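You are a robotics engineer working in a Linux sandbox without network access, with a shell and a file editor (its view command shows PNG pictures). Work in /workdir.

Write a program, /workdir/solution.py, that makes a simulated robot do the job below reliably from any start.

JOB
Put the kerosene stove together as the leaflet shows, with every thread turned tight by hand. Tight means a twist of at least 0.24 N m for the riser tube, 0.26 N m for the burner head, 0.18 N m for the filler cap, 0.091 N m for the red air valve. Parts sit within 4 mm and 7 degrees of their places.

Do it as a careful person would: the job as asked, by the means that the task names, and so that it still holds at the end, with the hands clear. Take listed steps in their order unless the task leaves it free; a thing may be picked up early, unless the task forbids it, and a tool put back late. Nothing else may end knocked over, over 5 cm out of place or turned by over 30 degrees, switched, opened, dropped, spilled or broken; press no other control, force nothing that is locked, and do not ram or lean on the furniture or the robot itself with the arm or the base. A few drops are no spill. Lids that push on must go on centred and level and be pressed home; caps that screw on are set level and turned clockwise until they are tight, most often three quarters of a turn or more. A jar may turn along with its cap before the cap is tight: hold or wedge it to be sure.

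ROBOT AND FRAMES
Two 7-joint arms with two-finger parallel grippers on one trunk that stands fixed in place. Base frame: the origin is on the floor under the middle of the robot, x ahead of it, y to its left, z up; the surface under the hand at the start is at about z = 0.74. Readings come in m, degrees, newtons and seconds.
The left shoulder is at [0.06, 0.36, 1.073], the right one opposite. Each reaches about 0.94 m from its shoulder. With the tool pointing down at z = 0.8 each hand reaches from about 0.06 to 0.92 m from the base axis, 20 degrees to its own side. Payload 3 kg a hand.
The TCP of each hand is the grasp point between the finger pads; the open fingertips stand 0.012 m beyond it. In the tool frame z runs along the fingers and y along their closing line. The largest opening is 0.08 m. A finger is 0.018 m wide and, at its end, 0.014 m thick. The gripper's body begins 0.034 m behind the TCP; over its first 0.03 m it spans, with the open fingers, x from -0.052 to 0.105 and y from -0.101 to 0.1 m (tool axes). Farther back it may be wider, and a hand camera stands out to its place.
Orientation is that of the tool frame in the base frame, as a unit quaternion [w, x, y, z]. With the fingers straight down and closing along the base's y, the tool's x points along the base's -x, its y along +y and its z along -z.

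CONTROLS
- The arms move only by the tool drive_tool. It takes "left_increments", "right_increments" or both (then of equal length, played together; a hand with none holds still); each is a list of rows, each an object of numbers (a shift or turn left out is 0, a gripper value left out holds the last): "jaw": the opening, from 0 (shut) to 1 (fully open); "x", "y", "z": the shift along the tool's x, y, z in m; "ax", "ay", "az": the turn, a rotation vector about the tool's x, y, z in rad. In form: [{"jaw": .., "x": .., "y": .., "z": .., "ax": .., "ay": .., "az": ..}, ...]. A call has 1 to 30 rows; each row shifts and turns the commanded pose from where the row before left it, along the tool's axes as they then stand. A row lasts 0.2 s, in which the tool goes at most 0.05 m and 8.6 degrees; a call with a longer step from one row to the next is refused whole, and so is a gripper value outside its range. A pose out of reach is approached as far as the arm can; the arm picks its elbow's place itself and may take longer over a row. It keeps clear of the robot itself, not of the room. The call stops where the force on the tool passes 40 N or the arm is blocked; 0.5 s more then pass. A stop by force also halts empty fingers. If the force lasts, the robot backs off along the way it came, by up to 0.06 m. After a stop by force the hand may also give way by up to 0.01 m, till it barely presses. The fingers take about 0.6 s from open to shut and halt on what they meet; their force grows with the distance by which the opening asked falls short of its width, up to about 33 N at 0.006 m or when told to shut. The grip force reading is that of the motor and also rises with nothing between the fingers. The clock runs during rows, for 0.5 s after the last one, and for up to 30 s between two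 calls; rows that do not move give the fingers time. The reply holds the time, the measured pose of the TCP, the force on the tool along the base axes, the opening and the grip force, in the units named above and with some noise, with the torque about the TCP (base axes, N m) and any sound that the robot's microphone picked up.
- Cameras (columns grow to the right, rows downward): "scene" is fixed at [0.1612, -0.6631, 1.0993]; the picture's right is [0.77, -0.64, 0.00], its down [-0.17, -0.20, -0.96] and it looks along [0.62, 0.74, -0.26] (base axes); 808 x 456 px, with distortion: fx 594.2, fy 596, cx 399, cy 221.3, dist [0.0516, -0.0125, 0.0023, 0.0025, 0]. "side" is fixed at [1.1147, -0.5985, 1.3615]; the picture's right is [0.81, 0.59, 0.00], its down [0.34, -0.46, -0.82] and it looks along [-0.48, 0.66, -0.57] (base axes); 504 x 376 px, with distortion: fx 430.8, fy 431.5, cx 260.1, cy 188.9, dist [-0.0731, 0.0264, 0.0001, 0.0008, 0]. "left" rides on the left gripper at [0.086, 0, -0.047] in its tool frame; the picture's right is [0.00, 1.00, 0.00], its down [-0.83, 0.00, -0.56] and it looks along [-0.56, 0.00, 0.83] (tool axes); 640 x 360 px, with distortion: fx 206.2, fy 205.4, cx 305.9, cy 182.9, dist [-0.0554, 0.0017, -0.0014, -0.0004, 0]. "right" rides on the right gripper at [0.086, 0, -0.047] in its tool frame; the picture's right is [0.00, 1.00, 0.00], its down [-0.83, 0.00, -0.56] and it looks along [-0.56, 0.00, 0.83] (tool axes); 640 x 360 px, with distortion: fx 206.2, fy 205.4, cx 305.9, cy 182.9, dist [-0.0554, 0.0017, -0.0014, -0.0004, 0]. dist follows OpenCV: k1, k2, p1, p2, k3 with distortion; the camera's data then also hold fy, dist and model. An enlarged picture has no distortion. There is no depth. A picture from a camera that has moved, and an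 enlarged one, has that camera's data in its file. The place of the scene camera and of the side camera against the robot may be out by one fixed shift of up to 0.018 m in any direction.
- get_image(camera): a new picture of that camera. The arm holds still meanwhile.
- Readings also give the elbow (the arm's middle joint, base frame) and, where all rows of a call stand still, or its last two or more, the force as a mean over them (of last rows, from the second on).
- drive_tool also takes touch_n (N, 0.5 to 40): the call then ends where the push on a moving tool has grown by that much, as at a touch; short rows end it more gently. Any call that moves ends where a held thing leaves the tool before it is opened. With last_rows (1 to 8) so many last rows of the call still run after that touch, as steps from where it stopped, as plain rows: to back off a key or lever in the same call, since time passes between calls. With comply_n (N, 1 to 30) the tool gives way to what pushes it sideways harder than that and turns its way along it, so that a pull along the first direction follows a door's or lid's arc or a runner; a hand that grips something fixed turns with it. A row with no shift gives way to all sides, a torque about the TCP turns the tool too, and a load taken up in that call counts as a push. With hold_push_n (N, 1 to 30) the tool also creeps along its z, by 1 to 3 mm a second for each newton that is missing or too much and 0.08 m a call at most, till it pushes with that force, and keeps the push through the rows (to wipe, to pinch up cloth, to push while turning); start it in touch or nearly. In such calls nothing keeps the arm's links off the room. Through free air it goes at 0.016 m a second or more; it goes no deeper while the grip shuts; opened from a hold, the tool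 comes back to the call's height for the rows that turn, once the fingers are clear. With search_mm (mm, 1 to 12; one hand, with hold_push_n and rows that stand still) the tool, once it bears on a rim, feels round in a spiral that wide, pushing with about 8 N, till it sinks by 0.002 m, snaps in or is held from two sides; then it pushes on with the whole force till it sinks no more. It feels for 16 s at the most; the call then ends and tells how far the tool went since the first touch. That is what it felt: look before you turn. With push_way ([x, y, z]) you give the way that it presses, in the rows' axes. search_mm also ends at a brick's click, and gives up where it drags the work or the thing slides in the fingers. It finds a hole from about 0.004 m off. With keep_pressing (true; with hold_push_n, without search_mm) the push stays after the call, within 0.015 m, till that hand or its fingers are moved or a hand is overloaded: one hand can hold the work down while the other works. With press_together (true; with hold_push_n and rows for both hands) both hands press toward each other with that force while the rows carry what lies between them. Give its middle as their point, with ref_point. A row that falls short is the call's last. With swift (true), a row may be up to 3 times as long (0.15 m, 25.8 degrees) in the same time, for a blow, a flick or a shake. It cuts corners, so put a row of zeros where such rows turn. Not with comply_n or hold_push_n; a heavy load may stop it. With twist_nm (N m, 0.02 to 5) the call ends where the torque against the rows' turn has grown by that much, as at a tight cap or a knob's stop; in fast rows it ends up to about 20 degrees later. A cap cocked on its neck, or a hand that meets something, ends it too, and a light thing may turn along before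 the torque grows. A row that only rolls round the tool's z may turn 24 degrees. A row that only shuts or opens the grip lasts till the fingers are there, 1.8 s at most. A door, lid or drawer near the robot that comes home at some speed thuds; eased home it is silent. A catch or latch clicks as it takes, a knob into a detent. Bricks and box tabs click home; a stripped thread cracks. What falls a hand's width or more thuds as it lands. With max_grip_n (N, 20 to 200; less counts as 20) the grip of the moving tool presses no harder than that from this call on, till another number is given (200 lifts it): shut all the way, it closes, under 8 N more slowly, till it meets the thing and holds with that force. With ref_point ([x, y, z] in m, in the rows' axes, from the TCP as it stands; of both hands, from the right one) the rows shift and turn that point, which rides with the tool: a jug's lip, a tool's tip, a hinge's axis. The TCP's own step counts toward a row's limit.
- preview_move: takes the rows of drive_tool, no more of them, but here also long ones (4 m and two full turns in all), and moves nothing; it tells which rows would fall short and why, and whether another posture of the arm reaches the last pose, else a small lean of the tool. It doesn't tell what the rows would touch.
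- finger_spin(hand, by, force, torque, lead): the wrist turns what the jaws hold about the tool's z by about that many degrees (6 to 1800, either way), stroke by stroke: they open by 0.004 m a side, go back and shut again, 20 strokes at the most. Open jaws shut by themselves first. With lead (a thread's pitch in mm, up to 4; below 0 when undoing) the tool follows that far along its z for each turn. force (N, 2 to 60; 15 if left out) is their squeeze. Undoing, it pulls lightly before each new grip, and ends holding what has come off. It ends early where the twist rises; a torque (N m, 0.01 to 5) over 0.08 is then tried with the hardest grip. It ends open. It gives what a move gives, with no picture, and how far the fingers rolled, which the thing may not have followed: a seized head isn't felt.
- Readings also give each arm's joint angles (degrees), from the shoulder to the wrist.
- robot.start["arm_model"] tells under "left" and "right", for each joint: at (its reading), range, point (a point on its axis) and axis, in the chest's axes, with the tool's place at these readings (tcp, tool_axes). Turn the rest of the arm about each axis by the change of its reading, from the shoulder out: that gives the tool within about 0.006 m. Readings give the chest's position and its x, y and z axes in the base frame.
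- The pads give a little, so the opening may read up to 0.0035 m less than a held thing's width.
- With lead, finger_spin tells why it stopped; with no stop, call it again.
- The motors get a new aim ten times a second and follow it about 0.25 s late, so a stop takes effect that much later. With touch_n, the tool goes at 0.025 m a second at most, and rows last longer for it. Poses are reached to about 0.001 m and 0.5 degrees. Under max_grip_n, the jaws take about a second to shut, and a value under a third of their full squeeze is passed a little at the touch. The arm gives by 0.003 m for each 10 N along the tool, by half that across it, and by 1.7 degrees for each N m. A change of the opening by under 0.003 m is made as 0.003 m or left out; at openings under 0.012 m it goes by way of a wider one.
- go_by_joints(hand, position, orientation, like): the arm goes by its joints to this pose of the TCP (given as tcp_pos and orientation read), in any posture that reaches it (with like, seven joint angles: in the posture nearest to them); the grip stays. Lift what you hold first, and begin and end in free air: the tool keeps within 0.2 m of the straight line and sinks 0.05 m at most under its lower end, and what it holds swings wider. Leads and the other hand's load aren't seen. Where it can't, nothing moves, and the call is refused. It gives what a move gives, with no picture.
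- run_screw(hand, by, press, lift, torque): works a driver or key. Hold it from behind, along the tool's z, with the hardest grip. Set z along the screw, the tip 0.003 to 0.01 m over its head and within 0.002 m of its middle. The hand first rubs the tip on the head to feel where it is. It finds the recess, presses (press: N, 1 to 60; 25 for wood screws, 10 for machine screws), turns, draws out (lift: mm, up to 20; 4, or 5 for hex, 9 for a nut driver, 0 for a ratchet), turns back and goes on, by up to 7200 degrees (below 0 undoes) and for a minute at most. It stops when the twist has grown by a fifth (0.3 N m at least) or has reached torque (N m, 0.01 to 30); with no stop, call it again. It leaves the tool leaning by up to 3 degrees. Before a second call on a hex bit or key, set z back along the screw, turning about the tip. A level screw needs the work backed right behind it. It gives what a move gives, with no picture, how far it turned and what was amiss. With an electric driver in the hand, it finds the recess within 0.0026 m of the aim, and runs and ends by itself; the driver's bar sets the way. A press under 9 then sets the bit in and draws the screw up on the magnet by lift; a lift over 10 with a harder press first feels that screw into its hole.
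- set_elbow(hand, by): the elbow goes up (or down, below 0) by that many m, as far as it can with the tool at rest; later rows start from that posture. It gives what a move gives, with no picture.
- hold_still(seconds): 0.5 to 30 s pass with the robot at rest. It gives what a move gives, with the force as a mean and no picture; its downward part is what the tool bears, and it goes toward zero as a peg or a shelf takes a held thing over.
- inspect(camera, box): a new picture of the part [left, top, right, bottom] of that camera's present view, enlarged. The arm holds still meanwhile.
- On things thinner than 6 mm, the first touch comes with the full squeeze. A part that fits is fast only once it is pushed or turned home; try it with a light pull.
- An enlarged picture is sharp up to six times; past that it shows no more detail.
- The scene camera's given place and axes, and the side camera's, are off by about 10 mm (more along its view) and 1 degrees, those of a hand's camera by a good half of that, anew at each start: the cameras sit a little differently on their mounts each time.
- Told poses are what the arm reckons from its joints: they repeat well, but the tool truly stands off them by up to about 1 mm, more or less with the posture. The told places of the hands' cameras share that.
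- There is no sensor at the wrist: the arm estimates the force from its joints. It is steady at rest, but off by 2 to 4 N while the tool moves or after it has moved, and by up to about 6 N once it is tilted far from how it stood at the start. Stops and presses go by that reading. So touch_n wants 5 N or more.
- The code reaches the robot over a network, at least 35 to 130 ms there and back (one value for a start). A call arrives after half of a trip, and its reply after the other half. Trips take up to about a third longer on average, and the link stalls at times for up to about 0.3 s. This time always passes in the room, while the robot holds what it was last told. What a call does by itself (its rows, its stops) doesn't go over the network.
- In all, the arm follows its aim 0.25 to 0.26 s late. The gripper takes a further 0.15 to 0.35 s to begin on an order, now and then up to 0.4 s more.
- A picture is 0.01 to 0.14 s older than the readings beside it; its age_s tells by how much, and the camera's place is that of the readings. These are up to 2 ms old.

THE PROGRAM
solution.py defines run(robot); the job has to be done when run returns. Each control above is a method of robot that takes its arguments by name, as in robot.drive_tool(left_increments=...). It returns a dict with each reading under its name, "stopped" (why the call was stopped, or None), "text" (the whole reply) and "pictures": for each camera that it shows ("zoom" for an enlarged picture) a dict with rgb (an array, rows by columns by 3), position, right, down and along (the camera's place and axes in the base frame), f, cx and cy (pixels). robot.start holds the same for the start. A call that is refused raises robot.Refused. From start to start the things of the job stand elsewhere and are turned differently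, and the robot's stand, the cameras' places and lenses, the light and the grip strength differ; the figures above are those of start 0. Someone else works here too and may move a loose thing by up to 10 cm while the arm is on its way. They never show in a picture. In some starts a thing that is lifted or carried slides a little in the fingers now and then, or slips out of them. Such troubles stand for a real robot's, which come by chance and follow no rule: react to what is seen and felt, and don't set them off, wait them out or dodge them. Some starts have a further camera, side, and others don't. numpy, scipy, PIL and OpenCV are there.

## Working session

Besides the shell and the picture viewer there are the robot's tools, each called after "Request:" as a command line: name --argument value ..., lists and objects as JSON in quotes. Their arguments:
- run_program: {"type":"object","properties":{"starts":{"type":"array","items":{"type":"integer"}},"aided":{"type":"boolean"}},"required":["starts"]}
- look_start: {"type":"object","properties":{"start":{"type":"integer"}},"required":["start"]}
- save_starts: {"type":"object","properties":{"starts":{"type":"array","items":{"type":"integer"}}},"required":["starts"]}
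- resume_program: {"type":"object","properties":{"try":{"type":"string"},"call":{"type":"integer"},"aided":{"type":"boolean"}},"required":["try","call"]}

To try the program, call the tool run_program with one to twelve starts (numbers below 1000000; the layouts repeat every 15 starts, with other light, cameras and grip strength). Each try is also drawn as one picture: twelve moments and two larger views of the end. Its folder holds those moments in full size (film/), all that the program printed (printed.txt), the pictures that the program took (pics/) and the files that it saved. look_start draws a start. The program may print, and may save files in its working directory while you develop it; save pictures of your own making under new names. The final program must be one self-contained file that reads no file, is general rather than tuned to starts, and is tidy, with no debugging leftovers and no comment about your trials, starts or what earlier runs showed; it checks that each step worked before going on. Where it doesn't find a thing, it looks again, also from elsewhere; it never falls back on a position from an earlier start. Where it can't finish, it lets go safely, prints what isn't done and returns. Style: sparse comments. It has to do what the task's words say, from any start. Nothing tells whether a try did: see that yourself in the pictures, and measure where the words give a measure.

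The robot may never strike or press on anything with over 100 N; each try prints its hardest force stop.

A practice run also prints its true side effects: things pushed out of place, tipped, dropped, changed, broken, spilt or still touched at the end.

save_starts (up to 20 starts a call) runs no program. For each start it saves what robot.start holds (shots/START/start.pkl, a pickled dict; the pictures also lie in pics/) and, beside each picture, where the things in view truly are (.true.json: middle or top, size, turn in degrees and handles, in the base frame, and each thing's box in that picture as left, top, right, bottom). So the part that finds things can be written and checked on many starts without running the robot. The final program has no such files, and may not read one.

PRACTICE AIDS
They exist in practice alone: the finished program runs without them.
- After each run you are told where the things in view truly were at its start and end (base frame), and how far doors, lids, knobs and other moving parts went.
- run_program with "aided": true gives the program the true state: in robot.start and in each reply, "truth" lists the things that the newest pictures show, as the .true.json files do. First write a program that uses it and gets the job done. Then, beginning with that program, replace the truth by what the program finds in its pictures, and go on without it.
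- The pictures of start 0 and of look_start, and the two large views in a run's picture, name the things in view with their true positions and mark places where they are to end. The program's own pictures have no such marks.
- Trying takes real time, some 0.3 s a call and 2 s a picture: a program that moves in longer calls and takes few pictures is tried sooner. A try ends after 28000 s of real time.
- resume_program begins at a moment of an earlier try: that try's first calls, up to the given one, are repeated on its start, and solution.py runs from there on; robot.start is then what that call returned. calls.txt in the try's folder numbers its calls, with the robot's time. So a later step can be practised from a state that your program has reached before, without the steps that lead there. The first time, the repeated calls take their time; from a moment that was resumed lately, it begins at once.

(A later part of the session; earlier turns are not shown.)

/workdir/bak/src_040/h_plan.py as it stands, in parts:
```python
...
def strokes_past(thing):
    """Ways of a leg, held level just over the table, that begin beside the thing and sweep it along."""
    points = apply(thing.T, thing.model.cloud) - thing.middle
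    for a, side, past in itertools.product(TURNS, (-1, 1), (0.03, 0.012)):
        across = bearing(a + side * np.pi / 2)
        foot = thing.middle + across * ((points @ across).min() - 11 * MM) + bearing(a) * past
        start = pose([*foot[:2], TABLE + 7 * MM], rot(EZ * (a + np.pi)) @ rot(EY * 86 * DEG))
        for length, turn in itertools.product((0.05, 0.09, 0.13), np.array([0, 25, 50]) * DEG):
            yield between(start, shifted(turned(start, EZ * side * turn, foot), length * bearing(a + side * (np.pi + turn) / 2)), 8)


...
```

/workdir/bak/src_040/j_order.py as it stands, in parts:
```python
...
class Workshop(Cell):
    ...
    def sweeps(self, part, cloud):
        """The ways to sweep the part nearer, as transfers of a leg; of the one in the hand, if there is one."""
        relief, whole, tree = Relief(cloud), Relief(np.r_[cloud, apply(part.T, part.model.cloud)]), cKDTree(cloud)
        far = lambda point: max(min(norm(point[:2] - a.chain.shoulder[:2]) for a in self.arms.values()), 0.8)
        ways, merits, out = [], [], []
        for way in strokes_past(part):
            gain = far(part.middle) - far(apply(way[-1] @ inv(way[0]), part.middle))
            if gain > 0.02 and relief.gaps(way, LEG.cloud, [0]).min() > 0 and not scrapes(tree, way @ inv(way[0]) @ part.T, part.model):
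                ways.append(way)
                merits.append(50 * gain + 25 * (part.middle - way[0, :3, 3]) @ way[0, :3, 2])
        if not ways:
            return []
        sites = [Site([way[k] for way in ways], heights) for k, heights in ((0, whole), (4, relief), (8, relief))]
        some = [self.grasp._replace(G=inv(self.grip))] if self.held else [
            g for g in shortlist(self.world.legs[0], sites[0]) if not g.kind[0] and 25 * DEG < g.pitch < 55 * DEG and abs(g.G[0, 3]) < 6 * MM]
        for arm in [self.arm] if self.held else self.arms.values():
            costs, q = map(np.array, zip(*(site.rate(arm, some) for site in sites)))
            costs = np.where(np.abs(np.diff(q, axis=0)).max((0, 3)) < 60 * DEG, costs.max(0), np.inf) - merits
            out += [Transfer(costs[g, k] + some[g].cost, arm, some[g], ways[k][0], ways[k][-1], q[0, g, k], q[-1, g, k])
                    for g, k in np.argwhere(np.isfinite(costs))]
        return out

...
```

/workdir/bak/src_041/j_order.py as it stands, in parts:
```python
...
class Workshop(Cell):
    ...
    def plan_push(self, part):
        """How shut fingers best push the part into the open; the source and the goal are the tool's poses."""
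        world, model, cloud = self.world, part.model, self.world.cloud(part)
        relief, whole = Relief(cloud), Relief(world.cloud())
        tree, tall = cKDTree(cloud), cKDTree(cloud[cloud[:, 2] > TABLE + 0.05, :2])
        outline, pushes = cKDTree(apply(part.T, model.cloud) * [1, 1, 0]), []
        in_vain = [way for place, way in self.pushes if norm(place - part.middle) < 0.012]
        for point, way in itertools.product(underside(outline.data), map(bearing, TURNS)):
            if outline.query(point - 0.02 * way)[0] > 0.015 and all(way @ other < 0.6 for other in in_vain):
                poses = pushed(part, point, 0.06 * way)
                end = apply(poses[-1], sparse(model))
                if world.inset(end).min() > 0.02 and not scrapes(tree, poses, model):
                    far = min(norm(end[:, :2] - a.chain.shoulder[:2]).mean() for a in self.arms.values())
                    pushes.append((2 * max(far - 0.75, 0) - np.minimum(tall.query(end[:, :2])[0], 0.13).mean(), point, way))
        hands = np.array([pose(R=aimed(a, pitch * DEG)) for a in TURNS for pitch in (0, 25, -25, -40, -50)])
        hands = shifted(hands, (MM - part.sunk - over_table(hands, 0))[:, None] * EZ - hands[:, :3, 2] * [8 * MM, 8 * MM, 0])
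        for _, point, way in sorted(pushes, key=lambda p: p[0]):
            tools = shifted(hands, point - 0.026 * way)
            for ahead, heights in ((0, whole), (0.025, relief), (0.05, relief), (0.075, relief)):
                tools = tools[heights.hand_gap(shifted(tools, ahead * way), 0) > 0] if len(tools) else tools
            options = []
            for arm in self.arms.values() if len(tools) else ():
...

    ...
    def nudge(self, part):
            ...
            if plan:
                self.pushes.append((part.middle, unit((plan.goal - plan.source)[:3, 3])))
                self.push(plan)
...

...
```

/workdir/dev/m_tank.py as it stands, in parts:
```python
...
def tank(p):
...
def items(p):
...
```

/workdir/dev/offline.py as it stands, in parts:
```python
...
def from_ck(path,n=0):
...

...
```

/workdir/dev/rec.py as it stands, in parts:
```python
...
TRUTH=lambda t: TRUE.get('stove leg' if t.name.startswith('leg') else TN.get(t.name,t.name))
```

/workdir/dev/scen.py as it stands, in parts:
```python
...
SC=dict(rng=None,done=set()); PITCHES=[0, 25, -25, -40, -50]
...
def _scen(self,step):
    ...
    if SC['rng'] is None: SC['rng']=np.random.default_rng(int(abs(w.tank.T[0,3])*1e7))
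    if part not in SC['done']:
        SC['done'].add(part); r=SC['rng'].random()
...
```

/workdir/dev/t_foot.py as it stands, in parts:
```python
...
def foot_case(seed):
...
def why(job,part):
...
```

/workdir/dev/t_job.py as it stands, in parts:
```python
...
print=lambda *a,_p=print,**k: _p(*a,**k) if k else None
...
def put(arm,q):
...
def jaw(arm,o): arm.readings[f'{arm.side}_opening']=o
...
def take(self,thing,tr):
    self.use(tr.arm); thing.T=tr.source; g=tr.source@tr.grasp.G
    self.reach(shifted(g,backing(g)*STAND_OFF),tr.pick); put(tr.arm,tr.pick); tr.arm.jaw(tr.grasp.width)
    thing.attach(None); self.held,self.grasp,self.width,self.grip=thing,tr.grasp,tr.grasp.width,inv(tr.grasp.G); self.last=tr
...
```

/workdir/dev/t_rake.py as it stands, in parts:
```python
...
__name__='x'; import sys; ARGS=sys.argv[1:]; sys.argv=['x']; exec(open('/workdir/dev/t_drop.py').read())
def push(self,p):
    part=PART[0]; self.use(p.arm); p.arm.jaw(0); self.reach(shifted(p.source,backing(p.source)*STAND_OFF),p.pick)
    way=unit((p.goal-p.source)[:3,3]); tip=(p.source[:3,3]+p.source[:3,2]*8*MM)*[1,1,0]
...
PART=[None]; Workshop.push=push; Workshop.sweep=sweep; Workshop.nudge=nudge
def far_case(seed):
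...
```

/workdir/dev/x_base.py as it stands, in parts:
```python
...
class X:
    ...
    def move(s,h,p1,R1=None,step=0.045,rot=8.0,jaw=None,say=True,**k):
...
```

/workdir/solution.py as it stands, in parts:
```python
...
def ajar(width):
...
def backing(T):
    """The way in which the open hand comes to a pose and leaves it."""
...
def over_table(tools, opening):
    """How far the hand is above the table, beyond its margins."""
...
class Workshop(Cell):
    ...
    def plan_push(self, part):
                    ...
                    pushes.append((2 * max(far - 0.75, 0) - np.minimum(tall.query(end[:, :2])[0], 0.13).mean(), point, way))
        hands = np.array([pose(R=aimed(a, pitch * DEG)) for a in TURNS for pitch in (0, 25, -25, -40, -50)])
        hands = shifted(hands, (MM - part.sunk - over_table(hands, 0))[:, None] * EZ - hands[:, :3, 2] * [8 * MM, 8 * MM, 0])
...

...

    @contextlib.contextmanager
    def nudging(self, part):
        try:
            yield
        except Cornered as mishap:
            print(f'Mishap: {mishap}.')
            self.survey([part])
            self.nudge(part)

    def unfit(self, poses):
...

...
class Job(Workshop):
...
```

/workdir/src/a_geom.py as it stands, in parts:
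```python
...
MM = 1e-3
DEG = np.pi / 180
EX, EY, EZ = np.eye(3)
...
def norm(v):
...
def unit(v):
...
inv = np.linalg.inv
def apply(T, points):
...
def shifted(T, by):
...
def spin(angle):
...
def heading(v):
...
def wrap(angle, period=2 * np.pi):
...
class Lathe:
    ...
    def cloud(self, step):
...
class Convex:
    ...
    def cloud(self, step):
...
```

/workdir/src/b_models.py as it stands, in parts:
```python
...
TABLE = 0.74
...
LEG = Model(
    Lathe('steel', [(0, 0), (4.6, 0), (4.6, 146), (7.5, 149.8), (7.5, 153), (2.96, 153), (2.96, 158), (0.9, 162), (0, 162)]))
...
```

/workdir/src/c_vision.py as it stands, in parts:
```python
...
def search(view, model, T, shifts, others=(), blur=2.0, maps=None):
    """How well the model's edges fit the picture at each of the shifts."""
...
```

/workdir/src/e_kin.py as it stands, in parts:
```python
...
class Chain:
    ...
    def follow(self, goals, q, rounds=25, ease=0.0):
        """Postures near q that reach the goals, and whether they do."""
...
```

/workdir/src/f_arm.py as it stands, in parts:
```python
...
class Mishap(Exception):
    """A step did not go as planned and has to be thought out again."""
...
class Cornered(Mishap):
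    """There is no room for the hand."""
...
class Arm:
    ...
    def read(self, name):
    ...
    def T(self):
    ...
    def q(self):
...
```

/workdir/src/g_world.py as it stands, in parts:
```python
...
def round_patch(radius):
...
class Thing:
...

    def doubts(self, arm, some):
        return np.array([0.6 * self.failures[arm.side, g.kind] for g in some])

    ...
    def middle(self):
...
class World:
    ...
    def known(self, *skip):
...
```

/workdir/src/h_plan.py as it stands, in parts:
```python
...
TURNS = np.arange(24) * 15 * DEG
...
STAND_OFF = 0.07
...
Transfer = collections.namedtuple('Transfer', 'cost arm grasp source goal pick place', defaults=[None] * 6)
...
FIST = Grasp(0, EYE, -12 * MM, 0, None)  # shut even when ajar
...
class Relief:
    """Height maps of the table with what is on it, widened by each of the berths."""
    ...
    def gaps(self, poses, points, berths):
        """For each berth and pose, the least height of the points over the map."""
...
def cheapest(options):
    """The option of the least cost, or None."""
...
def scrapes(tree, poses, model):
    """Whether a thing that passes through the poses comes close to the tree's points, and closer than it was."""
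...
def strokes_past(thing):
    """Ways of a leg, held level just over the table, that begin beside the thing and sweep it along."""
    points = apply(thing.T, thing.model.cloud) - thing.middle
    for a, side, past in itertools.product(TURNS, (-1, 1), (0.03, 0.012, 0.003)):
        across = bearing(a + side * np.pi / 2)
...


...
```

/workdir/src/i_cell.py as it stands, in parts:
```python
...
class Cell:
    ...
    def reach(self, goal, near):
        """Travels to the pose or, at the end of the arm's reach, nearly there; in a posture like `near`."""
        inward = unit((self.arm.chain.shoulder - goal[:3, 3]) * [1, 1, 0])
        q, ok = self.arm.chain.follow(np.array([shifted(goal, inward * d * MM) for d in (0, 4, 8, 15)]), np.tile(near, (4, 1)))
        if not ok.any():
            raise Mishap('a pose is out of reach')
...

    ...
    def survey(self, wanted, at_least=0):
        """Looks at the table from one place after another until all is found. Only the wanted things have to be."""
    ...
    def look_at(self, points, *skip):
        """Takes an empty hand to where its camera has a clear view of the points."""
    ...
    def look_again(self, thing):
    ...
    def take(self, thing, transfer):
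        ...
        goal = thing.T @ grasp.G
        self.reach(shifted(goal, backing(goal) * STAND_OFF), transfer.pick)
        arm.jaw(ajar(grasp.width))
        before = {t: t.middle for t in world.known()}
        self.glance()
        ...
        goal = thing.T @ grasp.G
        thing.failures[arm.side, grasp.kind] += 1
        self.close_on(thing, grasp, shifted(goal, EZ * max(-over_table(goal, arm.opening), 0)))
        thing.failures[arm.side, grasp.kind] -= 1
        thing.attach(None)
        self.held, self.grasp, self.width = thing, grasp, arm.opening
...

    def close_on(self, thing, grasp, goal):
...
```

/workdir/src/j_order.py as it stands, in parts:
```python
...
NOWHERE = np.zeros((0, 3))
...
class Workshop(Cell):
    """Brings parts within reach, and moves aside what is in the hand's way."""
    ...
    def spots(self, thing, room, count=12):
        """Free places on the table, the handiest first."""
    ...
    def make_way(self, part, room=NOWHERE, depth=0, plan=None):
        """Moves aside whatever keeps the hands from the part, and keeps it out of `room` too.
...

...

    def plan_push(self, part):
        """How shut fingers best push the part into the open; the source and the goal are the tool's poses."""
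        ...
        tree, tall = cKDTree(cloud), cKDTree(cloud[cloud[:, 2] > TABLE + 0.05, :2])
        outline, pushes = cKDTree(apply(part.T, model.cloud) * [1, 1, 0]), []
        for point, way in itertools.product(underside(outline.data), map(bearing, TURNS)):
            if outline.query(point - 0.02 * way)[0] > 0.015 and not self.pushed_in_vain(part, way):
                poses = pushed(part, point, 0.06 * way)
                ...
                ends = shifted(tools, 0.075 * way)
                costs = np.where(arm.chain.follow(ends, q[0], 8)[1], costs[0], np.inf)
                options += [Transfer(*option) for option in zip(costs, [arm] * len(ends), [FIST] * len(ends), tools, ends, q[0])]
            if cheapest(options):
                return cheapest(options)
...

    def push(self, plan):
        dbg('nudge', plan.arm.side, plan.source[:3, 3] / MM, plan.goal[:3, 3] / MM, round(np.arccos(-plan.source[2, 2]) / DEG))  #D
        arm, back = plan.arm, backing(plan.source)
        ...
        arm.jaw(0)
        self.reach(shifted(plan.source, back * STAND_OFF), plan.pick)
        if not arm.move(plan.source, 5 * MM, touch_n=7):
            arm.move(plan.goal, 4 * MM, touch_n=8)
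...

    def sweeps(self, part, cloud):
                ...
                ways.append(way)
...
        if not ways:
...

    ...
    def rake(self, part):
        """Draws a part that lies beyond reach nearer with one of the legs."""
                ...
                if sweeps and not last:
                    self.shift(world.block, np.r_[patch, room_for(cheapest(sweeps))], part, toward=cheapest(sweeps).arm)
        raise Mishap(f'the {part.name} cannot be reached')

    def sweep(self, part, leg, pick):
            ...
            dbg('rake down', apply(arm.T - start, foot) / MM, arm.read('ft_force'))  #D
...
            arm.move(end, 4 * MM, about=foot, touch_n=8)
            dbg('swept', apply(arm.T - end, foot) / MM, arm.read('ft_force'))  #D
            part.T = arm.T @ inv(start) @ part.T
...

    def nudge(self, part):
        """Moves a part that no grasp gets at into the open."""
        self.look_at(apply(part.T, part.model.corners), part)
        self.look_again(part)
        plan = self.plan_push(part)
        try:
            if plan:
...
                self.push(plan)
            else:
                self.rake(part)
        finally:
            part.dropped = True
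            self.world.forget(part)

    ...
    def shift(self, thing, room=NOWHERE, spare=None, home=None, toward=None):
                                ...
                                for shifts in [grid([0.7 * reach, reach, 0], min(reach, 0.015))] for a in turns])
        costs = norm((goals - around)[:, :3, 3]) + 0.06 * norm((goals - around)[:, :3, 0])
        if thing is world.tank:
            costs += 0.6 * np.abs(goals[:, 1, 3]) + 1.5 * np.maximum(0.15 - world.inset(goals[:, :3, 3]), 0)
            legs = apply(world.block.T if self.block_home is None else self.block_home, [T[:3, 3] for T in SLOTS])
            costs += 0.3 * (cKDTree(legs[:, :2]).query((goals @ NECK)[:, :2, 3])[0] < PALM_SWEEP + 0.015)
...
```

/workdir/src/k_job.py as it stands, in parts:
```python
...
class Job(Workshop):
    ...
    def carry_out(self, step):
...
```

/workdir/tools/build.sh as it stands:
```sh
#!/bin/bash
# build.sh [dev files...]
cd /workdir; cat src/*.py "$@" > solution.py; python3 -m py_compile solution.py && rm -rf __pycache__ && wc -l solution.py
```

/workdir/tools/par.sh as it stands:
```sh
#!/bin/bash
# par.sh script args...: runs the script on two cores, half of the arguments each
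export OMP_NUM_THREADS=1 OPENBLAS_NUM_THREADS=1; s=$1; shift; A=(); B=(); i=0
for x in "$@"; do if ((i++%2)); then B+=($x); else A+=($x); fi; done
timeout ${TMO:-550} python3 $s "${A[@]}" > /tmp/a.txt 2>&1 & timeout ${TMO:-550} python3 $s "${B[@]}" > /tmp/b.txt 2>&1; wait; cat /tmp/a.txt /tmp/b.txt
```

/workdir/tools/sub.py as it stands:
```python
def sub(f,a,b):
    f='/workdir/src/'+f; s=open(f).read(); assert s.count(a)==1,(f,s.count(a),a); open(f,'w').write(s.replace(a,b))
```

```bash
cd /workdir && cat > /tmp/e1.py <<'E'
exec(open('tools/sub.py').read())
sub('h_plan.py',"itertools.product(TURNS, (-1, 1), (0.03, 0.012)):","itertools.product(TURNS, (-1, 1), (0.03, 0.012, 0.003)):")
sub('j_order.py',"""        outline, pushes = cKDTree(apply(part.T, model.cloud) * [1, 1, 0]), []
        in_vain = [way for place, way in self.pushes if norm(place - part.middle) < 0.012]
""","""        outline, pushes = cKDTree(apply(part.T, model.cloud) * [1, 1, 0]), []
""")
sub('j_order.py',"""> 0.015 and all(way @ other < 0.6 for other in in_vain):""","""> 0.015 and not self.pushed_in_vain(part, way):""")
sub('j_order.py',"""    def plan_push(self, part):""","""    def pushed_in_vain(self, part, way):
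        return any(norm(place - part.middle) < 0.012 and unit(way) @ unit(other) > 0.6 for place, other in self.pushes)

    def plan_push(self, part):""")
sub('j_order.py',"""self.pushes.append((part.middle, unit((plan.goal - plan.source)[:3, 3])))""","""self.pushes.append((part.middle, (plan.goal - plan.source)[:3, 3]))""")
sub('j_order.py',"""                merits.append(50 * gain + 25 * (part.middle - way[0, :3, 3]) @ way[0, :3, 2])""",
"""                overlap = (part.middle - way[0, :3, 3]) @ way[0, :3, 2]
                merits.append(50 * gain + 25 * overlap - 3 * (overlap < 8 * MM) - 5 * self.pushed_in_vain(part, (way[-1] - way[0])[:3, 3]))""")
sub('j_order.py',"""            arm.move(end, 4 * MM, about=foot, touch_n=8)
""","""            self.pushes.append((part.middle, (plan.goal - plan.source)[:3, 3]))
            arm.move(end, 4 * MM, about=foot, touch_n=8)
""")
E
python3 /tmp/e1.py && TMO=500 tools/par.sh dev/t_foot.py 0 14 34 7 31 3 9 11 | cut -c1-400; TMO=200 tools/par.sh dev/t_130.py 0 90; TMO=200 tools/par.sh dev/t_rake.py 3 40 34
```

```text
ok    0 r87 strainer at [ 963. -194.] far 918 axis [-0.  1. -0.] 21s make way strainer [tank]; shift tank [654, -159] [654, -54] 15 []; SWE
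FAIL  34 r97 strainer at [993. 381.] far 933 axis [-0.3 -1.   0. ] 8s make way strainer [pan ring]; MISHAP there is no place to put the pan ring; make way strainer [pan ring]; MISHAP there is no place to put the pan ring ({'--s': 59, 'g-s': 347, 'gls': 15, '-ls': 12}, 3)
ok    31 r94 inner flame cap at [973. 276.] far 916 axis [-0.9  0.4  0. ] 3s SWEEP leg 1 l p40 h131 e-2 to [905. 167.]; (inner flame cap 2.8/-60)
FAIL  9 r96 wind guard at [968.  -6.] far 974 axis [ 1.  0. -0.] 17s 0; MISHAP the wind guard cannot be reached; make way wind guard [tank]; shift tank [742, 261] [742, 261] 0 []; MISHAP the wind guard cannot be reached ({'--s': 31, 'g-s': 341, '-ls': 36, 'gls': 112}, 107)
ok    14 r89 inner flame cap at [933. 229.] far 883 axis [0.2 1.  0. ] 13s make way inner flame cap [tank]; shift tank [743, 116] [713, 356] 0 [p
ok    7 r94 inner flame cap at [974. 258.] far 919 axis [ 0.4 -0.9 -0. ] 10s make way inner flame cap [outer flame cap]; relay outer flame cap l0.8
FAIL  3 r90 plunger at [895.  78.] far 882 axis [ 0.9 -0.4  0.2] 13s relay outer flame cap l0.7 to [0.78 0.42] tilt 0; shift tank [660, 45] [630, -15] -35 []; MISHAP a pose is out of reach; MISHAP a pose is out of reach ({'--s': 39, 'g-s': 269, '-ls': 53, 'gls': 101}, 155)
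ok    11 r98 filler cap at [993. -69.] far 977 axis [ 1.   0.3 -0. ] 36s make way filler cap [block, tank, burner head]; make way burner head [
0 axis [ 0.   -0.83  0.55] gap 4 False False False 6s MISHAP the burner head cannot be reached
[(0, 30), (57, 24), (137, 25), (180, 30)]
90 axis [ 0.83 -0.    0.55] gap 1 False True False 3s MISHAP the burner head cannot be reached
FAIL  3 r90 plunger at [ 957. -155.] far 920 gap 11 tilt 80 8s MISHAP the plunger cannot be reached; MISHAP the plunger cannot be reached
FAIL  34 r97 strainer at [999. -83.] far 979 gap 75 tilt 0 35s make way strainer [block]; MISHAP the block cannot be moved aside; make way strainer [block]; MISHAP the block cannot be moved aside
ok    40 r91 wind guard at [976. 238.] far 924 gap 13 tilt 0 15s make way wind guard [pan ring]; relay pan ring l3.2 to [0.84 0.52] tilt 0; shift block [814, -313] [769, -268] 15 []; SWEEP leg 1 l p50 h137 e-2 to [954. 368.]; (wind guard 2.2/-40); shift block [769, -268] [812, -313] -15 []
```

```bash
cd /workdir && cat > /tmp/d1.py <<'E'
import sys; sys.argv=['x']; exec(open('/workdir/dev/t_foot.py').read())
def detail(job,part):
    w=job.world; cloud=w.cloud(part,*[t for t in w.things if t is not w.leaflet]); relief=Relief(cloud); tree=cKDTree(cloud)
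    far=lambda point: max(min(norm(point[:2]-a.chain.shoulder[:2]) for a in job.arms.values()),0.8)
    print('leaflet',w.leaflet.T[:2,3],heading(w.leaflet.T[:3,0])/DEG,'part',part.middle,'in leaflet',apply(inv(w.leaflet.T),part.middle)/MM,why(job,part),flush=True)
    rows=collections.defaultdict(list)
    for way in strokes_past(part):
        a=round(wrap(heading(-way[0,:3,2]))/DEG); gain=far(part.middle)-far(apply(way[-1]@inv(way[0]),part.middle))
        if -50<a<65 and gain>-.003 and relief.gaps(way,LEG.cloud,[0]).min()>0: rows[a].append((round(gain/MM),round(heading((way[-1]-way[0])[:3,3])/DEG),'S'*int(scrapes(tree,way@inv(way[0])@part.T,part.model))))
    for a in sorted(rows): print(a,' '.join(f'{g}/{h}{s}' for g,h,s in sorted(set(rows[a]))[-12:]),flush=True)
for yaw in (0,90):
    job=from_ck('/workdir/runs/035_start100/ck/666.pkl'); w=job.world; part=w.burner
    rest=min(part.rests,key=lambda T:abs(T[2,2]-.5)); R=spin(yaw*DEG)@rest
    part.T=shifted(R,np.array([.948,-.225,0])-apply(R,(part.model.low+part.model.high)/2)*[1,1,0]+EZ*TABLE); detail(job,part)
job,step,text=far_case(3); detail(job,step.part)
E
python3 /tmp/d1.py
```

```text
leaflet [0.97 0.01] -12.21516466622903 part [ 0.95 -0.23  0.76] in leaflet [  29.18 -231.31   24.21] ({'--s': 30, 'g-s': 137, '-l-': 17, 'gl-': 68, '---': 25, 'g--': 140, 'gls': 25, '-ls': 4}, 0)
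-45 3/70S 7/70S 15/70S
-30 17/85S 19/85S 23/85S
-15 5/87S 6/87S 8/87S 32/100S
0 18/102S 19/102S 38/115S 42/115S 44/115S 53/115S 60/115S
15 4/105S 29/117S 30/117S 40/130S 48/130S 52/130S 67/130S 71/130S 85/130S 88/130S
30 17/120S 38/132S 39/145 40/132S 50/145S 55/145S 60/132S 78/145S 79/132S 84/145S 98/145S
45 44/148S 47/148S 50/160S 57/160S 70/135S 72/160S 73/147S 76/147S 85/160S 92/160S 98/147S 98/160S
60 48/162S 51/162S 54/175 68/150S 70/175 83/162S 85/175 87/162S 93/175 97/150S 98/162S 98/175
leaflet [0.97 0.01] -12.21516466622903 part [ 0.95 -0.23  0.76] in leaflet [  29.18 -231.31   24.21] ({'--s': 28, 'g-s': 75, 'g--': 199, '-l-': 17, 'gl-': 97, '---': 29, '-ls': 2}, 0)
-45 6/70S 14/70S
-30 -3/73S 18/85S 20/85S 24/85S
-15 6/87S 7/87S 9/87S 33/100S 34/100S
0 19/102S 39/115S 43/115S 45/115S 54/115S 61/115S
15 4/105S 28/117S 30/117S 31/117S 42/130S 49/130S 50/118S 53/130S 69/130S 72/130S 87/130S 90/130S
30 17/120S 38/132S 40/132S 40/145S 51/145S 57/145S 61/132S 78/132S 80/132S 80/145S 85/145S 98/145S
45 44/148S 47/148S 50/160S 57/160S 70/135S 72/160S 73/147S 76/147S 85/160S 92/160S 98/147S 98/160S
60 47/162S 51/162S 53/175S 68/150S 70/175S 83/162S 85/175S 86/162S 92/175S 97/150S 98/162S 98/175S
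leaflet [0.92 0.09] 1.1242880915696267 part [ 0.96 -0.16  0.75] in leaflet [  33.22 -249.44   11.87] ({'--s': 27, 'g-s': 146, '-l-': 17, 'gl-': 72, '---': 21, 'g--': 95, 'gls': 61, '-ls': 10}, 0)
-45 4/70S
-30 9/85S 12/85S 17/85S
-15 1/87S 2/87S 5/87S 28/100S 30/100S
0 16/102S 17/102S 39/115S 42/115S 43/115S 49/115S 53/115S
15 1/105S 27/117S 29/117S 30/117S 44/130 51/130S 54/130S 61/130S 67/130S 70/130S 83/130S 85/130S
30 44/145 54/145 56/132S 58/132S 59/145S 71/145S 74/132S 80/145S 85/145S 96/145S 105/145S 110/145S
45 53/160 60/160 62/135S 72/147S 74/147S 74/160 87/160 93/160 98/147S 100/147S 108/160 120/160
60 72/175 75/162S 82/162S 85/162S 87/175 91/150S 94/175 109/162S 110/175 115/162S 119/162S 120/175
```

```bash
cd /workdir && cat > /tmp/e2.py <<'E'
exec(open('tools/sub.py').read())
sub('j_order.py',"""    def plan_push(self, part):
        \"\"\"How shut fingers best push the part into the open; the source and the goal are the tool's poses.\"\"\"
        world, model, cloud = self.world, part.model, self.world.cloud(part)
        relief, whole = Relief(cloud), Relief(world.cloud())
""","""    def plan_push(self, part, cloud):
        \"\"\"How shut fingers best push the part into the open; the source and the goal are the tool's poses.\"\"\"
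        world, model = self.world, part.model
        relief, whole = Relief(cloud), Relief(np.r_[cloud, apply(part.T, model.cloud)])
""")
sub('j_order.py',"""                costs = np.where(arm.chain.follow(ends, q[0], 8)[1], costs[0], np.inf)
                options += [Transfer(*option) for option in zip(costs, [arm] * len(ends), [FIST] * len(ends), tools, ends, q[0])]
""","""                q_end, ok = arm.chain.follow(ends, q[0], 8)
                options += [Transfer(costs[0, k], arm, FIST, tools[k], ends[k], q[0, k], q_end[k]) for k in np.flatnonzero(ok)]
""")
sub('j_order.py',"plan = self.plan_push(part)","plan = self.plan_push(part, self.world.cloud(part))")
E
python3 /tmp/e2.py; sed -i 's/self.plan_push(part)/self.plan_push(part,self.world.cloud(part))/' dev/t_job.py dev/t_rake.py
cat > /tmp/d2.py <<'E'
import sys; sys.argv=['x']; exec(open('/workdir/dev/t_foot.py').read())
def detail(job,part):
    w=job.world; cloud=w.cloud(part,*[t for t in w.things if t is not w.leaflet]); t0=time.time()
    p=job.plan_push(part,cloud); print(part.name,part.T[:3,2],p and (p.source[:3,3],heading((p.goal-p.source)[:3,3])/DEG,np.arccos(-p.source[2,2])/DEG),round(time.time()-t0,1),flush=True)
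for yaw in range(0,360,45):
    job=from_ck('/workdir/runs/035_start100/ck/666.pkl'); w=job.world; part=w.burner
    rest=min(part.rests,key=lambda T:abs(T[2,2]-.5)); R=spin(yaw*DEG)@rest
    part.T=shifted(R,np.array([.948,-.225,0])-apply(R,(part.model.low+part.model.high)/2)*[1,1,0]+EZ*TABLE); detail(job,part)
job,step,text=far_case(3); detail(job,step.part)
E
python3 /tmp/d2.py
```

```text
burner head [ 0.   -0.83  0.55] (array([ 0.92, -0.19,  0.76]), np.float64(-90.0), np.float64(40.00000000000001)) 0.3
burner head [ 0.59 -0.59  0.55] (array([ 0.94, -0.27,  0.76]), np.float64(119.99999999999999), np.float64(40.000000000000014)) 0.4
burner head [ 0.83 -0.    0.55] (array([ 0.9 , -0.2 ,  0.76]), np.float64(-60.00000000000002), np.float64(40.00000000000001)) 0.3
burner head [0.59 0.59 0.55] (array([ 0.94, -0.27,  0.76]), np.float64(119.99999999999999), np.float64(40.000000000000014)) 0.5
burner head [0.   0.83 0.55] (array([ 0.91, -0.19,  0.76]), np.float64(-75.0), np.float64(40.000000000000014)) 0.8
burner head [-0.59  0.59  0.55] None 1.1
burner head [-0.83  0.    0.55] (array([ 0.9 , -0.2 ,  0.76]), np.float64(-60.00000000000002), np.float64(40.00000000000001)) 0.5
burner head [-0.59 -0.59  0.55] None 0.7
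plunger [-0.51  0.84  0.17] None 1.2
```

View /workdir/view/b130.png

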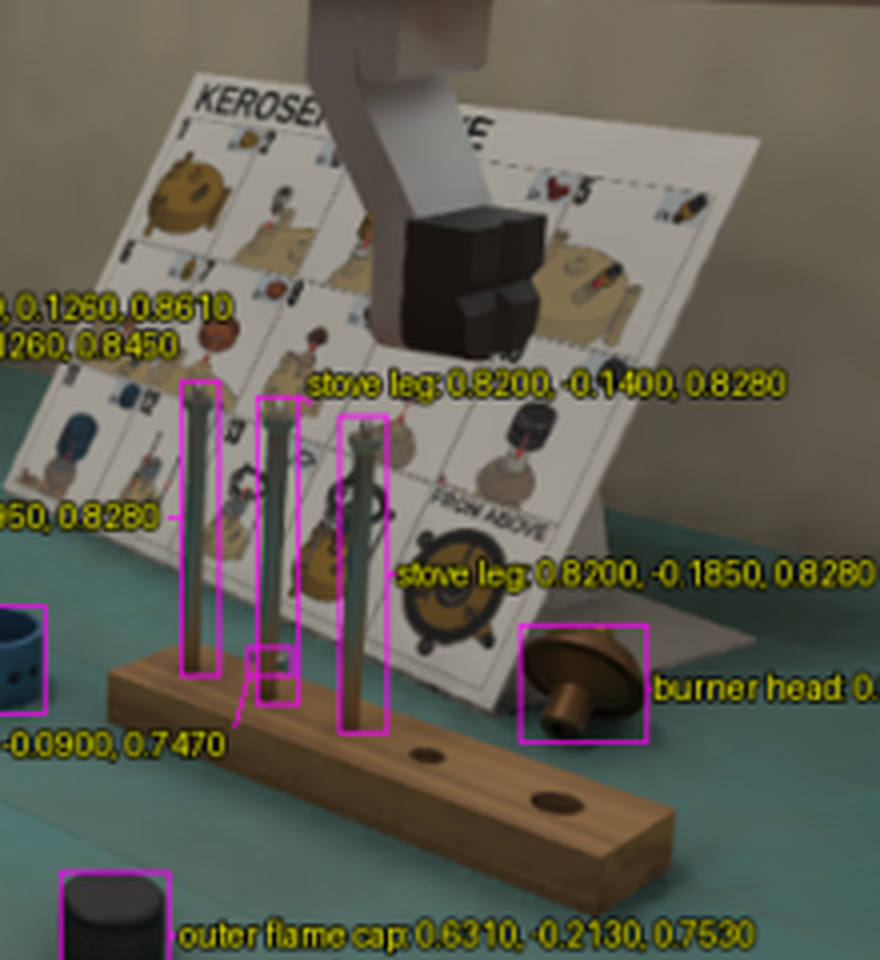

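```bash
cd /workdir && cat > /tmp/e3.py <<'E'
exec(open('tools/sub.py').read())
sub('j_order.py',"""    def push(self, plan):
""","""    def push(self, part, plan):
""")
sub('j_order.py',"""        self.reach(shifted(plan.source, back * STAND_OFF), plan.pick)
        if not arm.move(plan.source""","""        self.pushes.append((part.middle, (plan.goal - plan.source)[:3, 3]))
        self.reach(shifted(plan.source, back * STAND_OFF), plan.pick)
        if not arm.move(plan.source""")
sub('j_order.py',"""part, toward=cheapest(sweeps).arm)
        raise Mishap(f'the {part.name} cannot be reached')""","""part, toward=cheapest(sweeps).arm)
        raise Cornered(f'the {part.name} cannot be reached')""")
sub('j_order.py',"""    def nudge(self, part):
        \"\"\"Moves a part that no grasp gets at into the open.\"\"\"
        self.look_at(apply(part.T, part.model.corners), part)
        self.look_again(part)
        plan = self.plan_push(part, self.world.cloud(part))
        try:
            if plan:
                self.pushes.append((part.middle, (plan.goal - plan.source)[:3, 3]))
                self.push(plan)
            else:
                self.rake(part)
        finally:
""","""    def dislodge(self, part):
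        \"\"\"Pushes the part if it can, else rakes it, else clears room for a push.\"\"\"
        world, plan = self.world, functools.partial(self.plan_push, part)
        if not plan(world.cloud(part)):
            with contextlib.suppress(Cornered):
                return self.rake(part)
            self.make_way(part, round_patch(0.1) + part.middle, plan=plan)
        push = plan(world.cloud(part))
        if push:
            self.push(part, push)

    def nudge(self, part):
        \"\"\"Moves a part that no grasp gets at into the open.\"\"\"
        self.look_at(apply(part.T, part.model.corners), part)
        self.look_again(part)
        try:
            self.dislodge(part)
        finally:
""")
sub('j_order.py',"""        costs = norm((goals - around)[:, :3, 3]) + 0.06 * norm((goals - around)[:, :3, 0])
""","""        costs = norm((goals - around)[:, :3, 3]) + 0.06 * norm((goals - around)[:, :3, 0])
        if home is None:
            costs[costs < 0.02] = np.inf
""")
s=open('dev/t_rake.py').read()
s=s.replace("def push(self,p):\n    part=PART[0]; ","def push(self,part,p):\n    self.pushes.append((part.middle,(p.goal-p.source)[:3,3])); ")
s=s.replace("PART[0]=part; p=self.plan_push(part,self.world.cloud(part)); self.push(p) if p else self.rake(part)","self.dislodge(part)")
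open('dev/t_rake.py','w').write(s)
E
python3 /tmp/e3.py; TMO=250 tools/par.sh dev/t_130.py 0 90 45 225;  TMO=300 tools/par.sh dev/t_foot.py 34 3 9 | cut -c1-400
```

```text
0 axis [ 0.   -0.83  0.55] gap 4 False False True 12s make way burner head [block]; shift block [820, -195] [700, -390] 35 []; push; (burner head 2.9/-90)
45 axis [ 0.59 -0.59  0.55] gap 1 False False True 8s make way burner head [block]; shift block [820, -195] [775, -150] -35 []; SWEEP leg 3 r p40 h131 e-2 to [ 834. -172.]; (burner head 3.0/-60)
[(0, 30), (57, 24), (137, 25), (180, 30)]
90 axis [ 0.83 -0.    0.55] gap 1 False True True 16s make way burner head [block]; shift block [820, -195] [685, -150] 15 []; push; SWEEP leg 3 r p50 h137 e-2 to [ 941. -374.]; (burner head 3.2/-90)
225 axis [-0.59  0.59  0.55] gap 1 False False True 9s make way burner head [block]; shift block [820, -195] [775, -150] -35 []; SWEEP leg 3 r p40 h131 e-2 to [ 833. -173.]; (burner head 2.6/-70)
FAIL  34 r97 strainer at [993. 381.] far 933 axis [-0.3 -1.   0. ] 15s make way strainer [pan ring]; MISHAP the strainer cannot be reached; make way strainer [pan ring]; MISHAP the strainer cannot be reached ({'--s': 59, 'g-s': 347, 'gls': 15, '-ls': 12}, 3)
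ok    9 r96 wind guard at [968.  -6.] far 974 axis [ 1.  0. -0.] 39s make way wind guard [tank]; shift tank [697, 36] [742, 261] 0 [pan rin
FAIL  3 r90 plunger at [895.  78.] far 882 axis [ 0.9 -0.4  0.2] 19s relay outer flame cap l0.7 to [0.78 0.42] tilt 0; shift tank [660, 45] [630, -15] -35 []; MISHAP a pose is out of reach; MISHAP a pose is out of reach ({'--s': 39, 'g-s': 269, '-ls': 53, 'gls': 101}, 155)
```

```bash
cd /workdir && cat > /tmp/d3.py <<'E'
import sys,traceback; sys.argv=['x']; exec(open('/workdir/dev/t_foot.py').read())
job,step,text=foot_case(3)
try: job.carry_out(step)
except Mishap: print(''.join(traceback.format_exc().split('\n')[1::2]),flush=True); print(LOG,job.held and job.held.name,flush=True)
job,step,text=foot_case(34); w=job.world
print([(t.name,(t.middle[:2]/MM).round()) for t in w.known()],flush=True)
_r=Workshop.relay
def relay(self,part,room=NOWHERE):
    print('relay',part.name,[(s[:2]/MM).round() for s in self.spots(part,room)],'room',room.min(0),room.max(0),flush=True); return _r(self,part,room)
Workshop.relay=relay
try: job.carry_out(step)
except Mishap as m: print(m,flush=True)
E
python3 /tmp/d3.py 2>&1 | cut -c1-1500
```

```text
  File "/tmp/d3.py", line 3, in <module>         ~~~~~~~~~~~~~^^^^^^    self.place(step)  File "<string>", line 31, in place    self.relay(part)  File "/workdir/src/j_order.py", line 104, in relay    ~~~~~~~~~~~~^^^^^^^^^^^^^^^^    self.take(thing, transfer)  File "<string>", line 19, in take    raise Mishap('a pose is out of reach')
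['make way plunger [tank, outer flame cap]', 'relay outer flame cap l0.7 to [0.78 0.42] tilt 0', 'shift tank [660, 45] [630, -15] -35 []'] None
[('leaflet', array([1068.,  195.])), ('block', array([824., -94.])), ('tank', array([709., 102.])), ('strainer', array([993., 381.])), ('filler cap', array([689., 600.])), ('air valve', array([640., 488.])), ('plunger', array([645., -91.])), ('riser tube', array([634., 314.])), ('spirit cup', array([ 726., -234.])), ('burner head', array([ 782., -330.])), ('inner flame cap', array([ 690., -315.])), ('outer flame cap', array([709., -28.])), ('wind guard', array([ 640., -188.])), ('leg 1', array([825.,   7.])), ('leg 2', array([825., -38.])), ('leg 3', array([824., -83.])), ('pan ring', array([777., 433.]))]
relay pan ring [] room [0.37 0.24 0.74] [1.08 0.6  1.21]
the strainer cannot be reached
```

```bash
cd /workdir && cat > /tmp/e4.py <<'E'
exec(open('tools/sub.py').read())
sub('i_cell.py',"""        q, ok = self.arm.chain.follow(np.array([shifted(goal, inward * d * MM) for d in (0, 4, 8, 15)]), np.tile(near, (4, 1)))
""","""        goals = np.array([shifted(goal, inward * d * MM) for d in (0, 4, 8, 15, 25)])
        q, ok = self.arm.chain.follow(goals, np.tile(near, (len(goals), 1)))
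""")
E
python3 /tmp/e4.py; TMO=300 tools/par.sh dev/t_foot.py 3 11 | cut -c1-400; grep -h "fitted" runs/03[245]*/log.txt runs/040*/log.txt | python3 -c "
import sys,re,collections,numpy as np
D=collections.defaultdict(list)
for l in sys.stdin:
    m=re.search(r'fitted (.*?) ([\d.]+) ([\d.]+) \[(.*?)\]',l)
    if m: D[m[1]].append((float(m[2]),float(m[3]),float(m[4].split()[-1])))
for k,v in D.items():
    v=np.array(v); print(k,len(v),'edges',np.percentile(v[:,0],[0,1,5,50]).round(2),'col',np.percentile(v[:,1],[0,1,5,50]).round(2),'z',np.percentile(v[:,2],[0,50,99,100]).round(1))
"; grep -l "not to be seen down" runs/0[34]*/printed.txt | xargs grep -c "not to be seen down"
```

```text
FAIL  3 r90 plunger at [895.  78.] far 882 axis [ 0.9 -0.4  0.2] 18s relay outer flame cap l0.7 to [0.78 0.42] tilt 0; shift tank [660, 45] [630, -15] -35 []; MISHAP a pose is out of reach; MISHAP a pose is out of reach ({'--s': 39, 'g-s': 269, '-ls': 53, 'gls': 101}, 155)
ok    11 r98 filler cap at [993. -69.] far 977 axis [ 1.   0.3 -0. ] 43s make way filler cap [block, tank, burner head]; make way burner head [
strainer 48 edges [0.71 0.72 0.77 0.83] col [0.29 0.29 0.32 0.8 ] z [-0.6 -0.1  0.4  0.4]
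filler cap 366 edges [0.36 0.39 0.42 0.53] col [0.61 0.63 0.71 0.8 ] z [0.  2.4 5.  5.2]
air valve 371 edges [0.11 0.12 0.31 0.37] col [0.   0.   0.62 0.75] z [-8.6  1.3  3.9  5.5]
plunger 44 edges [0.34 0.4  0.47 0.58] col [0.6  0.66 0.76 0.84] z [-1.5 -0.7  0.6  1. ]
riser tube 334 edges [0.41 0.43 0.46 0.54] col [0.67 0.69 0.76 0.87] z [-0.1  2.3  5.3  5.3]
spirit cup 43 edges [0.4  0.42 0.44 0.54] col [0.56 0.57 0.6  0.73] z [-0.8 -0.3  0.3  0.4]
burner head 325 edges [0.36 0.44 0.47 0.57] col [0.63 0.65 0.71 0.82] z [-0.3  1.8  4.2  4.3]
inner flame cap 40 edges [0.59 0.59 0.63 0.7 ] col [0.46 0.48 0.58 0.78] z [-0.1  0.3  0.7  0.7]
outer flame cap 42 edges [0.44 0.44 0.46 0.6 ] col [0.27 0.31 0.47 0.72] z [-0.5  0.2  3.2  5. ]
wind guard 39 edges [0.62 0.62 0.63 0.7 ] col [0.51 0.53 0.55 0.68] z [-0.4  0.1  0.6  0.6]
leg 1 39 edges [0.39 0.41 0.48 0.64] col [0.39 0.4  0.45 0.58] z [-1.4 -0.4  0.7  0.9]
leg 2 41 edges [0.12 0.13 0.37 0.68] col [0.47 0.47 0.5  0.65] z [-8.6 -0.   1.   1.4]
leg 3 39 edges [0.47 0.49 0.55 0.66] col [0.46 0.48 0.55 0.64] z [-1.3 -0.   0.8  0.9]
pan ring 39 edges [0.54 0.55 0.62 0.68] col [0.6  0.6  0.66 0.77] z [-1.6 -0.7  0.2  0.2]
runs/031_start79/printed.txt:3
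runs/031_start80/printed.txt:3
runs/031_start84/printed.txt:2
runs/031_start85/printed.txt:1
runs/031_start86/printed.txt:2
runs/032_start92/printed.txt:1
runs/034_start66/printed.txt:1
runs/034_start99/printed.txt:1
runs/035_start108/printed.txt:1
runs/036_start122/printed.txt:1
runs/040_start117/printed.txt:1
runs/041_start133/printed.txt:1
```

```bash
cd /workdir && cat > /tmp/e5.py <<'E'
exec(open('tools/sub.py').read())
sub('g_world.py',"""    def doubts(self, arm, some):
""","""    @contextlib.contextmanager
    def trying(self, arm, grasp):
        \"\"\"Holds a mishap within against this kind of grasp.\"\"\"
        self.failures[arm.side, grasp.kind] += 1
        yield
        self.failures[arm.side, grasp.kind] -= 1

    def doubts(self, arm, some):
""")
sub('i_cell.py',"""        self.reach(shifted(goal, backing(goal) * STAND_OFF), transfer.pick)
        arm.jaw(ajar(grasp.width))
""","""        with thing.trying(arm, grasp):
            self.reach(shifted(goal, backing(goal) * STAND_OFF), transfer.pick)
        arm.jaw(ajar(grasp.width))
""")
sub('i_cell.py',"""        thing.failures[arm.side, grasp.kind] += 1
        self.close_on(thing, grasp, shifted(goal, EZ * max(-over_table(goal, arm.opening), 0)))
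        thing.failures[arm.side, grasp.kind] -= 1
""","""        with thing.trying(arm, grasp):
            self.close_on(thing, grasp, shifted(goal, EZ * max(-over_table(goal, arm.opening), 0)))
""")
s=open('dev/t_job.py').read()
s=s.replace("    self.reach(shifted(g,backing(g)*STAND_OFF),tr.pick); put(tr.arm,tr.pick)","    with thing.trying(tr.arm,tr.grasp): self.reach(shifted(g,backing(g)*STAND_OFF),tr.pick)\n    put(tr.arm,tr.pick)")
open('dev/t_job.py','w').write(s)
s=open('dev/scen.py').read()
s=s.replace("    if part not in SC['done']:","    SC.setdefault('off',min(norm(TANK0[0]-p) for p in ([.729,.013],[.704,.174]))<.008)\n    if part not in SC['done'] and not SC['off']:")
s+="""TANK0=[None]; _prep=Job.prepare
def _prepare(self):
    if TANK0[0] is None: self.survey([self.world.tank]); TANK0[0]=self.world.tank.middle[:2]; TANK0[0]=np.array(TRUTH(self.world.tank)[0][:2])*MM
    return _prep(self)
_prepare.__name__='prepare'; Job.prepare=_prepare
"""
open('dev/scen.py','w').write(s)
E
python3 /tmp/e5.py; TMO=200 tools/par.sh dev/t_foot.py 3 | cut -c1-300; TMO=300 tools/par.sh dev/t_job.py 0 7 10 13 | cut -c1-250; rm -rf bak/src_042; cp -r src bak/src_042; tools/build.sh dev/rec.py dev/probe.py dev/scen.py; sed -i 's/for pitch in (0, 25, -25, -40, -50)\]/for pitch in PITCHES]/' solution.py; grep -n "PITCHES" solution.py | cut -c1-150
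```

```text
FAIL  3 r90 plunger at [895.  78.] far 882 axis [ 0.9 -0.4  0.2] 30s relay outer flame cap l0.7 to [0.78 0.42] tilt 0; shift tank [660, 45] [630, -15] -35 []; MISHAP a pose is out of reach; MISHAP a pose is out of reach ({'--s': 39, 'g-s': 269, '-ls': 53, 'gls': 101}, 155)
0 OK 36 relay riser tube r8.6 to [ 0.65 -0.53] tilt 90; (air valve 2.0/-90); make way plunger [block]; shift block [822, -273] [807, -378] 0 []; shift block [807, -378] [822, -273] 0 []; (riser tube 1.7/50); (spirit cup 2.0/-20); (outer flame cap 1.6
10 OK 26 (air valve 2.1/-90); relay plunger r1.5 to [ 0.64 -0.1 ] tilt 0; relay riser tube l4.4 to [ 0.65 -0.11] tilt 90; make way inner flame cap [block]; shift block [820, -195] [760, -300] 0 []; (inner flame cap 2.1/-30); shift block [760, -300] [
7 OK 49 make way riser tube [tank]; shift tank [750, 183] [780, 153] 35 []; relay riser tube r3.1 to [ 0.63 -0.09] tilt 10; make way burner head [block]; shift block [820, -95] [820, -20] -35 []; relay burner head r3.6 to [ 0.78 -0.33] tilt 0; shift 
13 OK 22 shift tank [729, 22] [729, 7] -15 []; relay plunger r2.6 to [ 0.66 -0.42] tilt 0; (air valve 1.9/-80); (riser tube 1.9/-70); (inner flame cap 1.7/-30); make way outer flame cap [block]; shift block [820, -295] [790, -445] 0 []; (outer flame 
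2778 solution.py
2162:        hands = np.array([pose(R=aimed(a, pitch * DEG)) for a in TURNS for pitch in PITCHES])
2756:SC=dict(rng=None,done=set()); PITCHES=[0, 25, -25, -40, -50]
2768:            dbg('SCENARIO nudge',part.name); self.survey([part]); PITCHES[:]=[-40,-50] if r<.11 else [-50]
2770:            finally: PITCHES[:]=[0, 25, -25, -40, -50]
```

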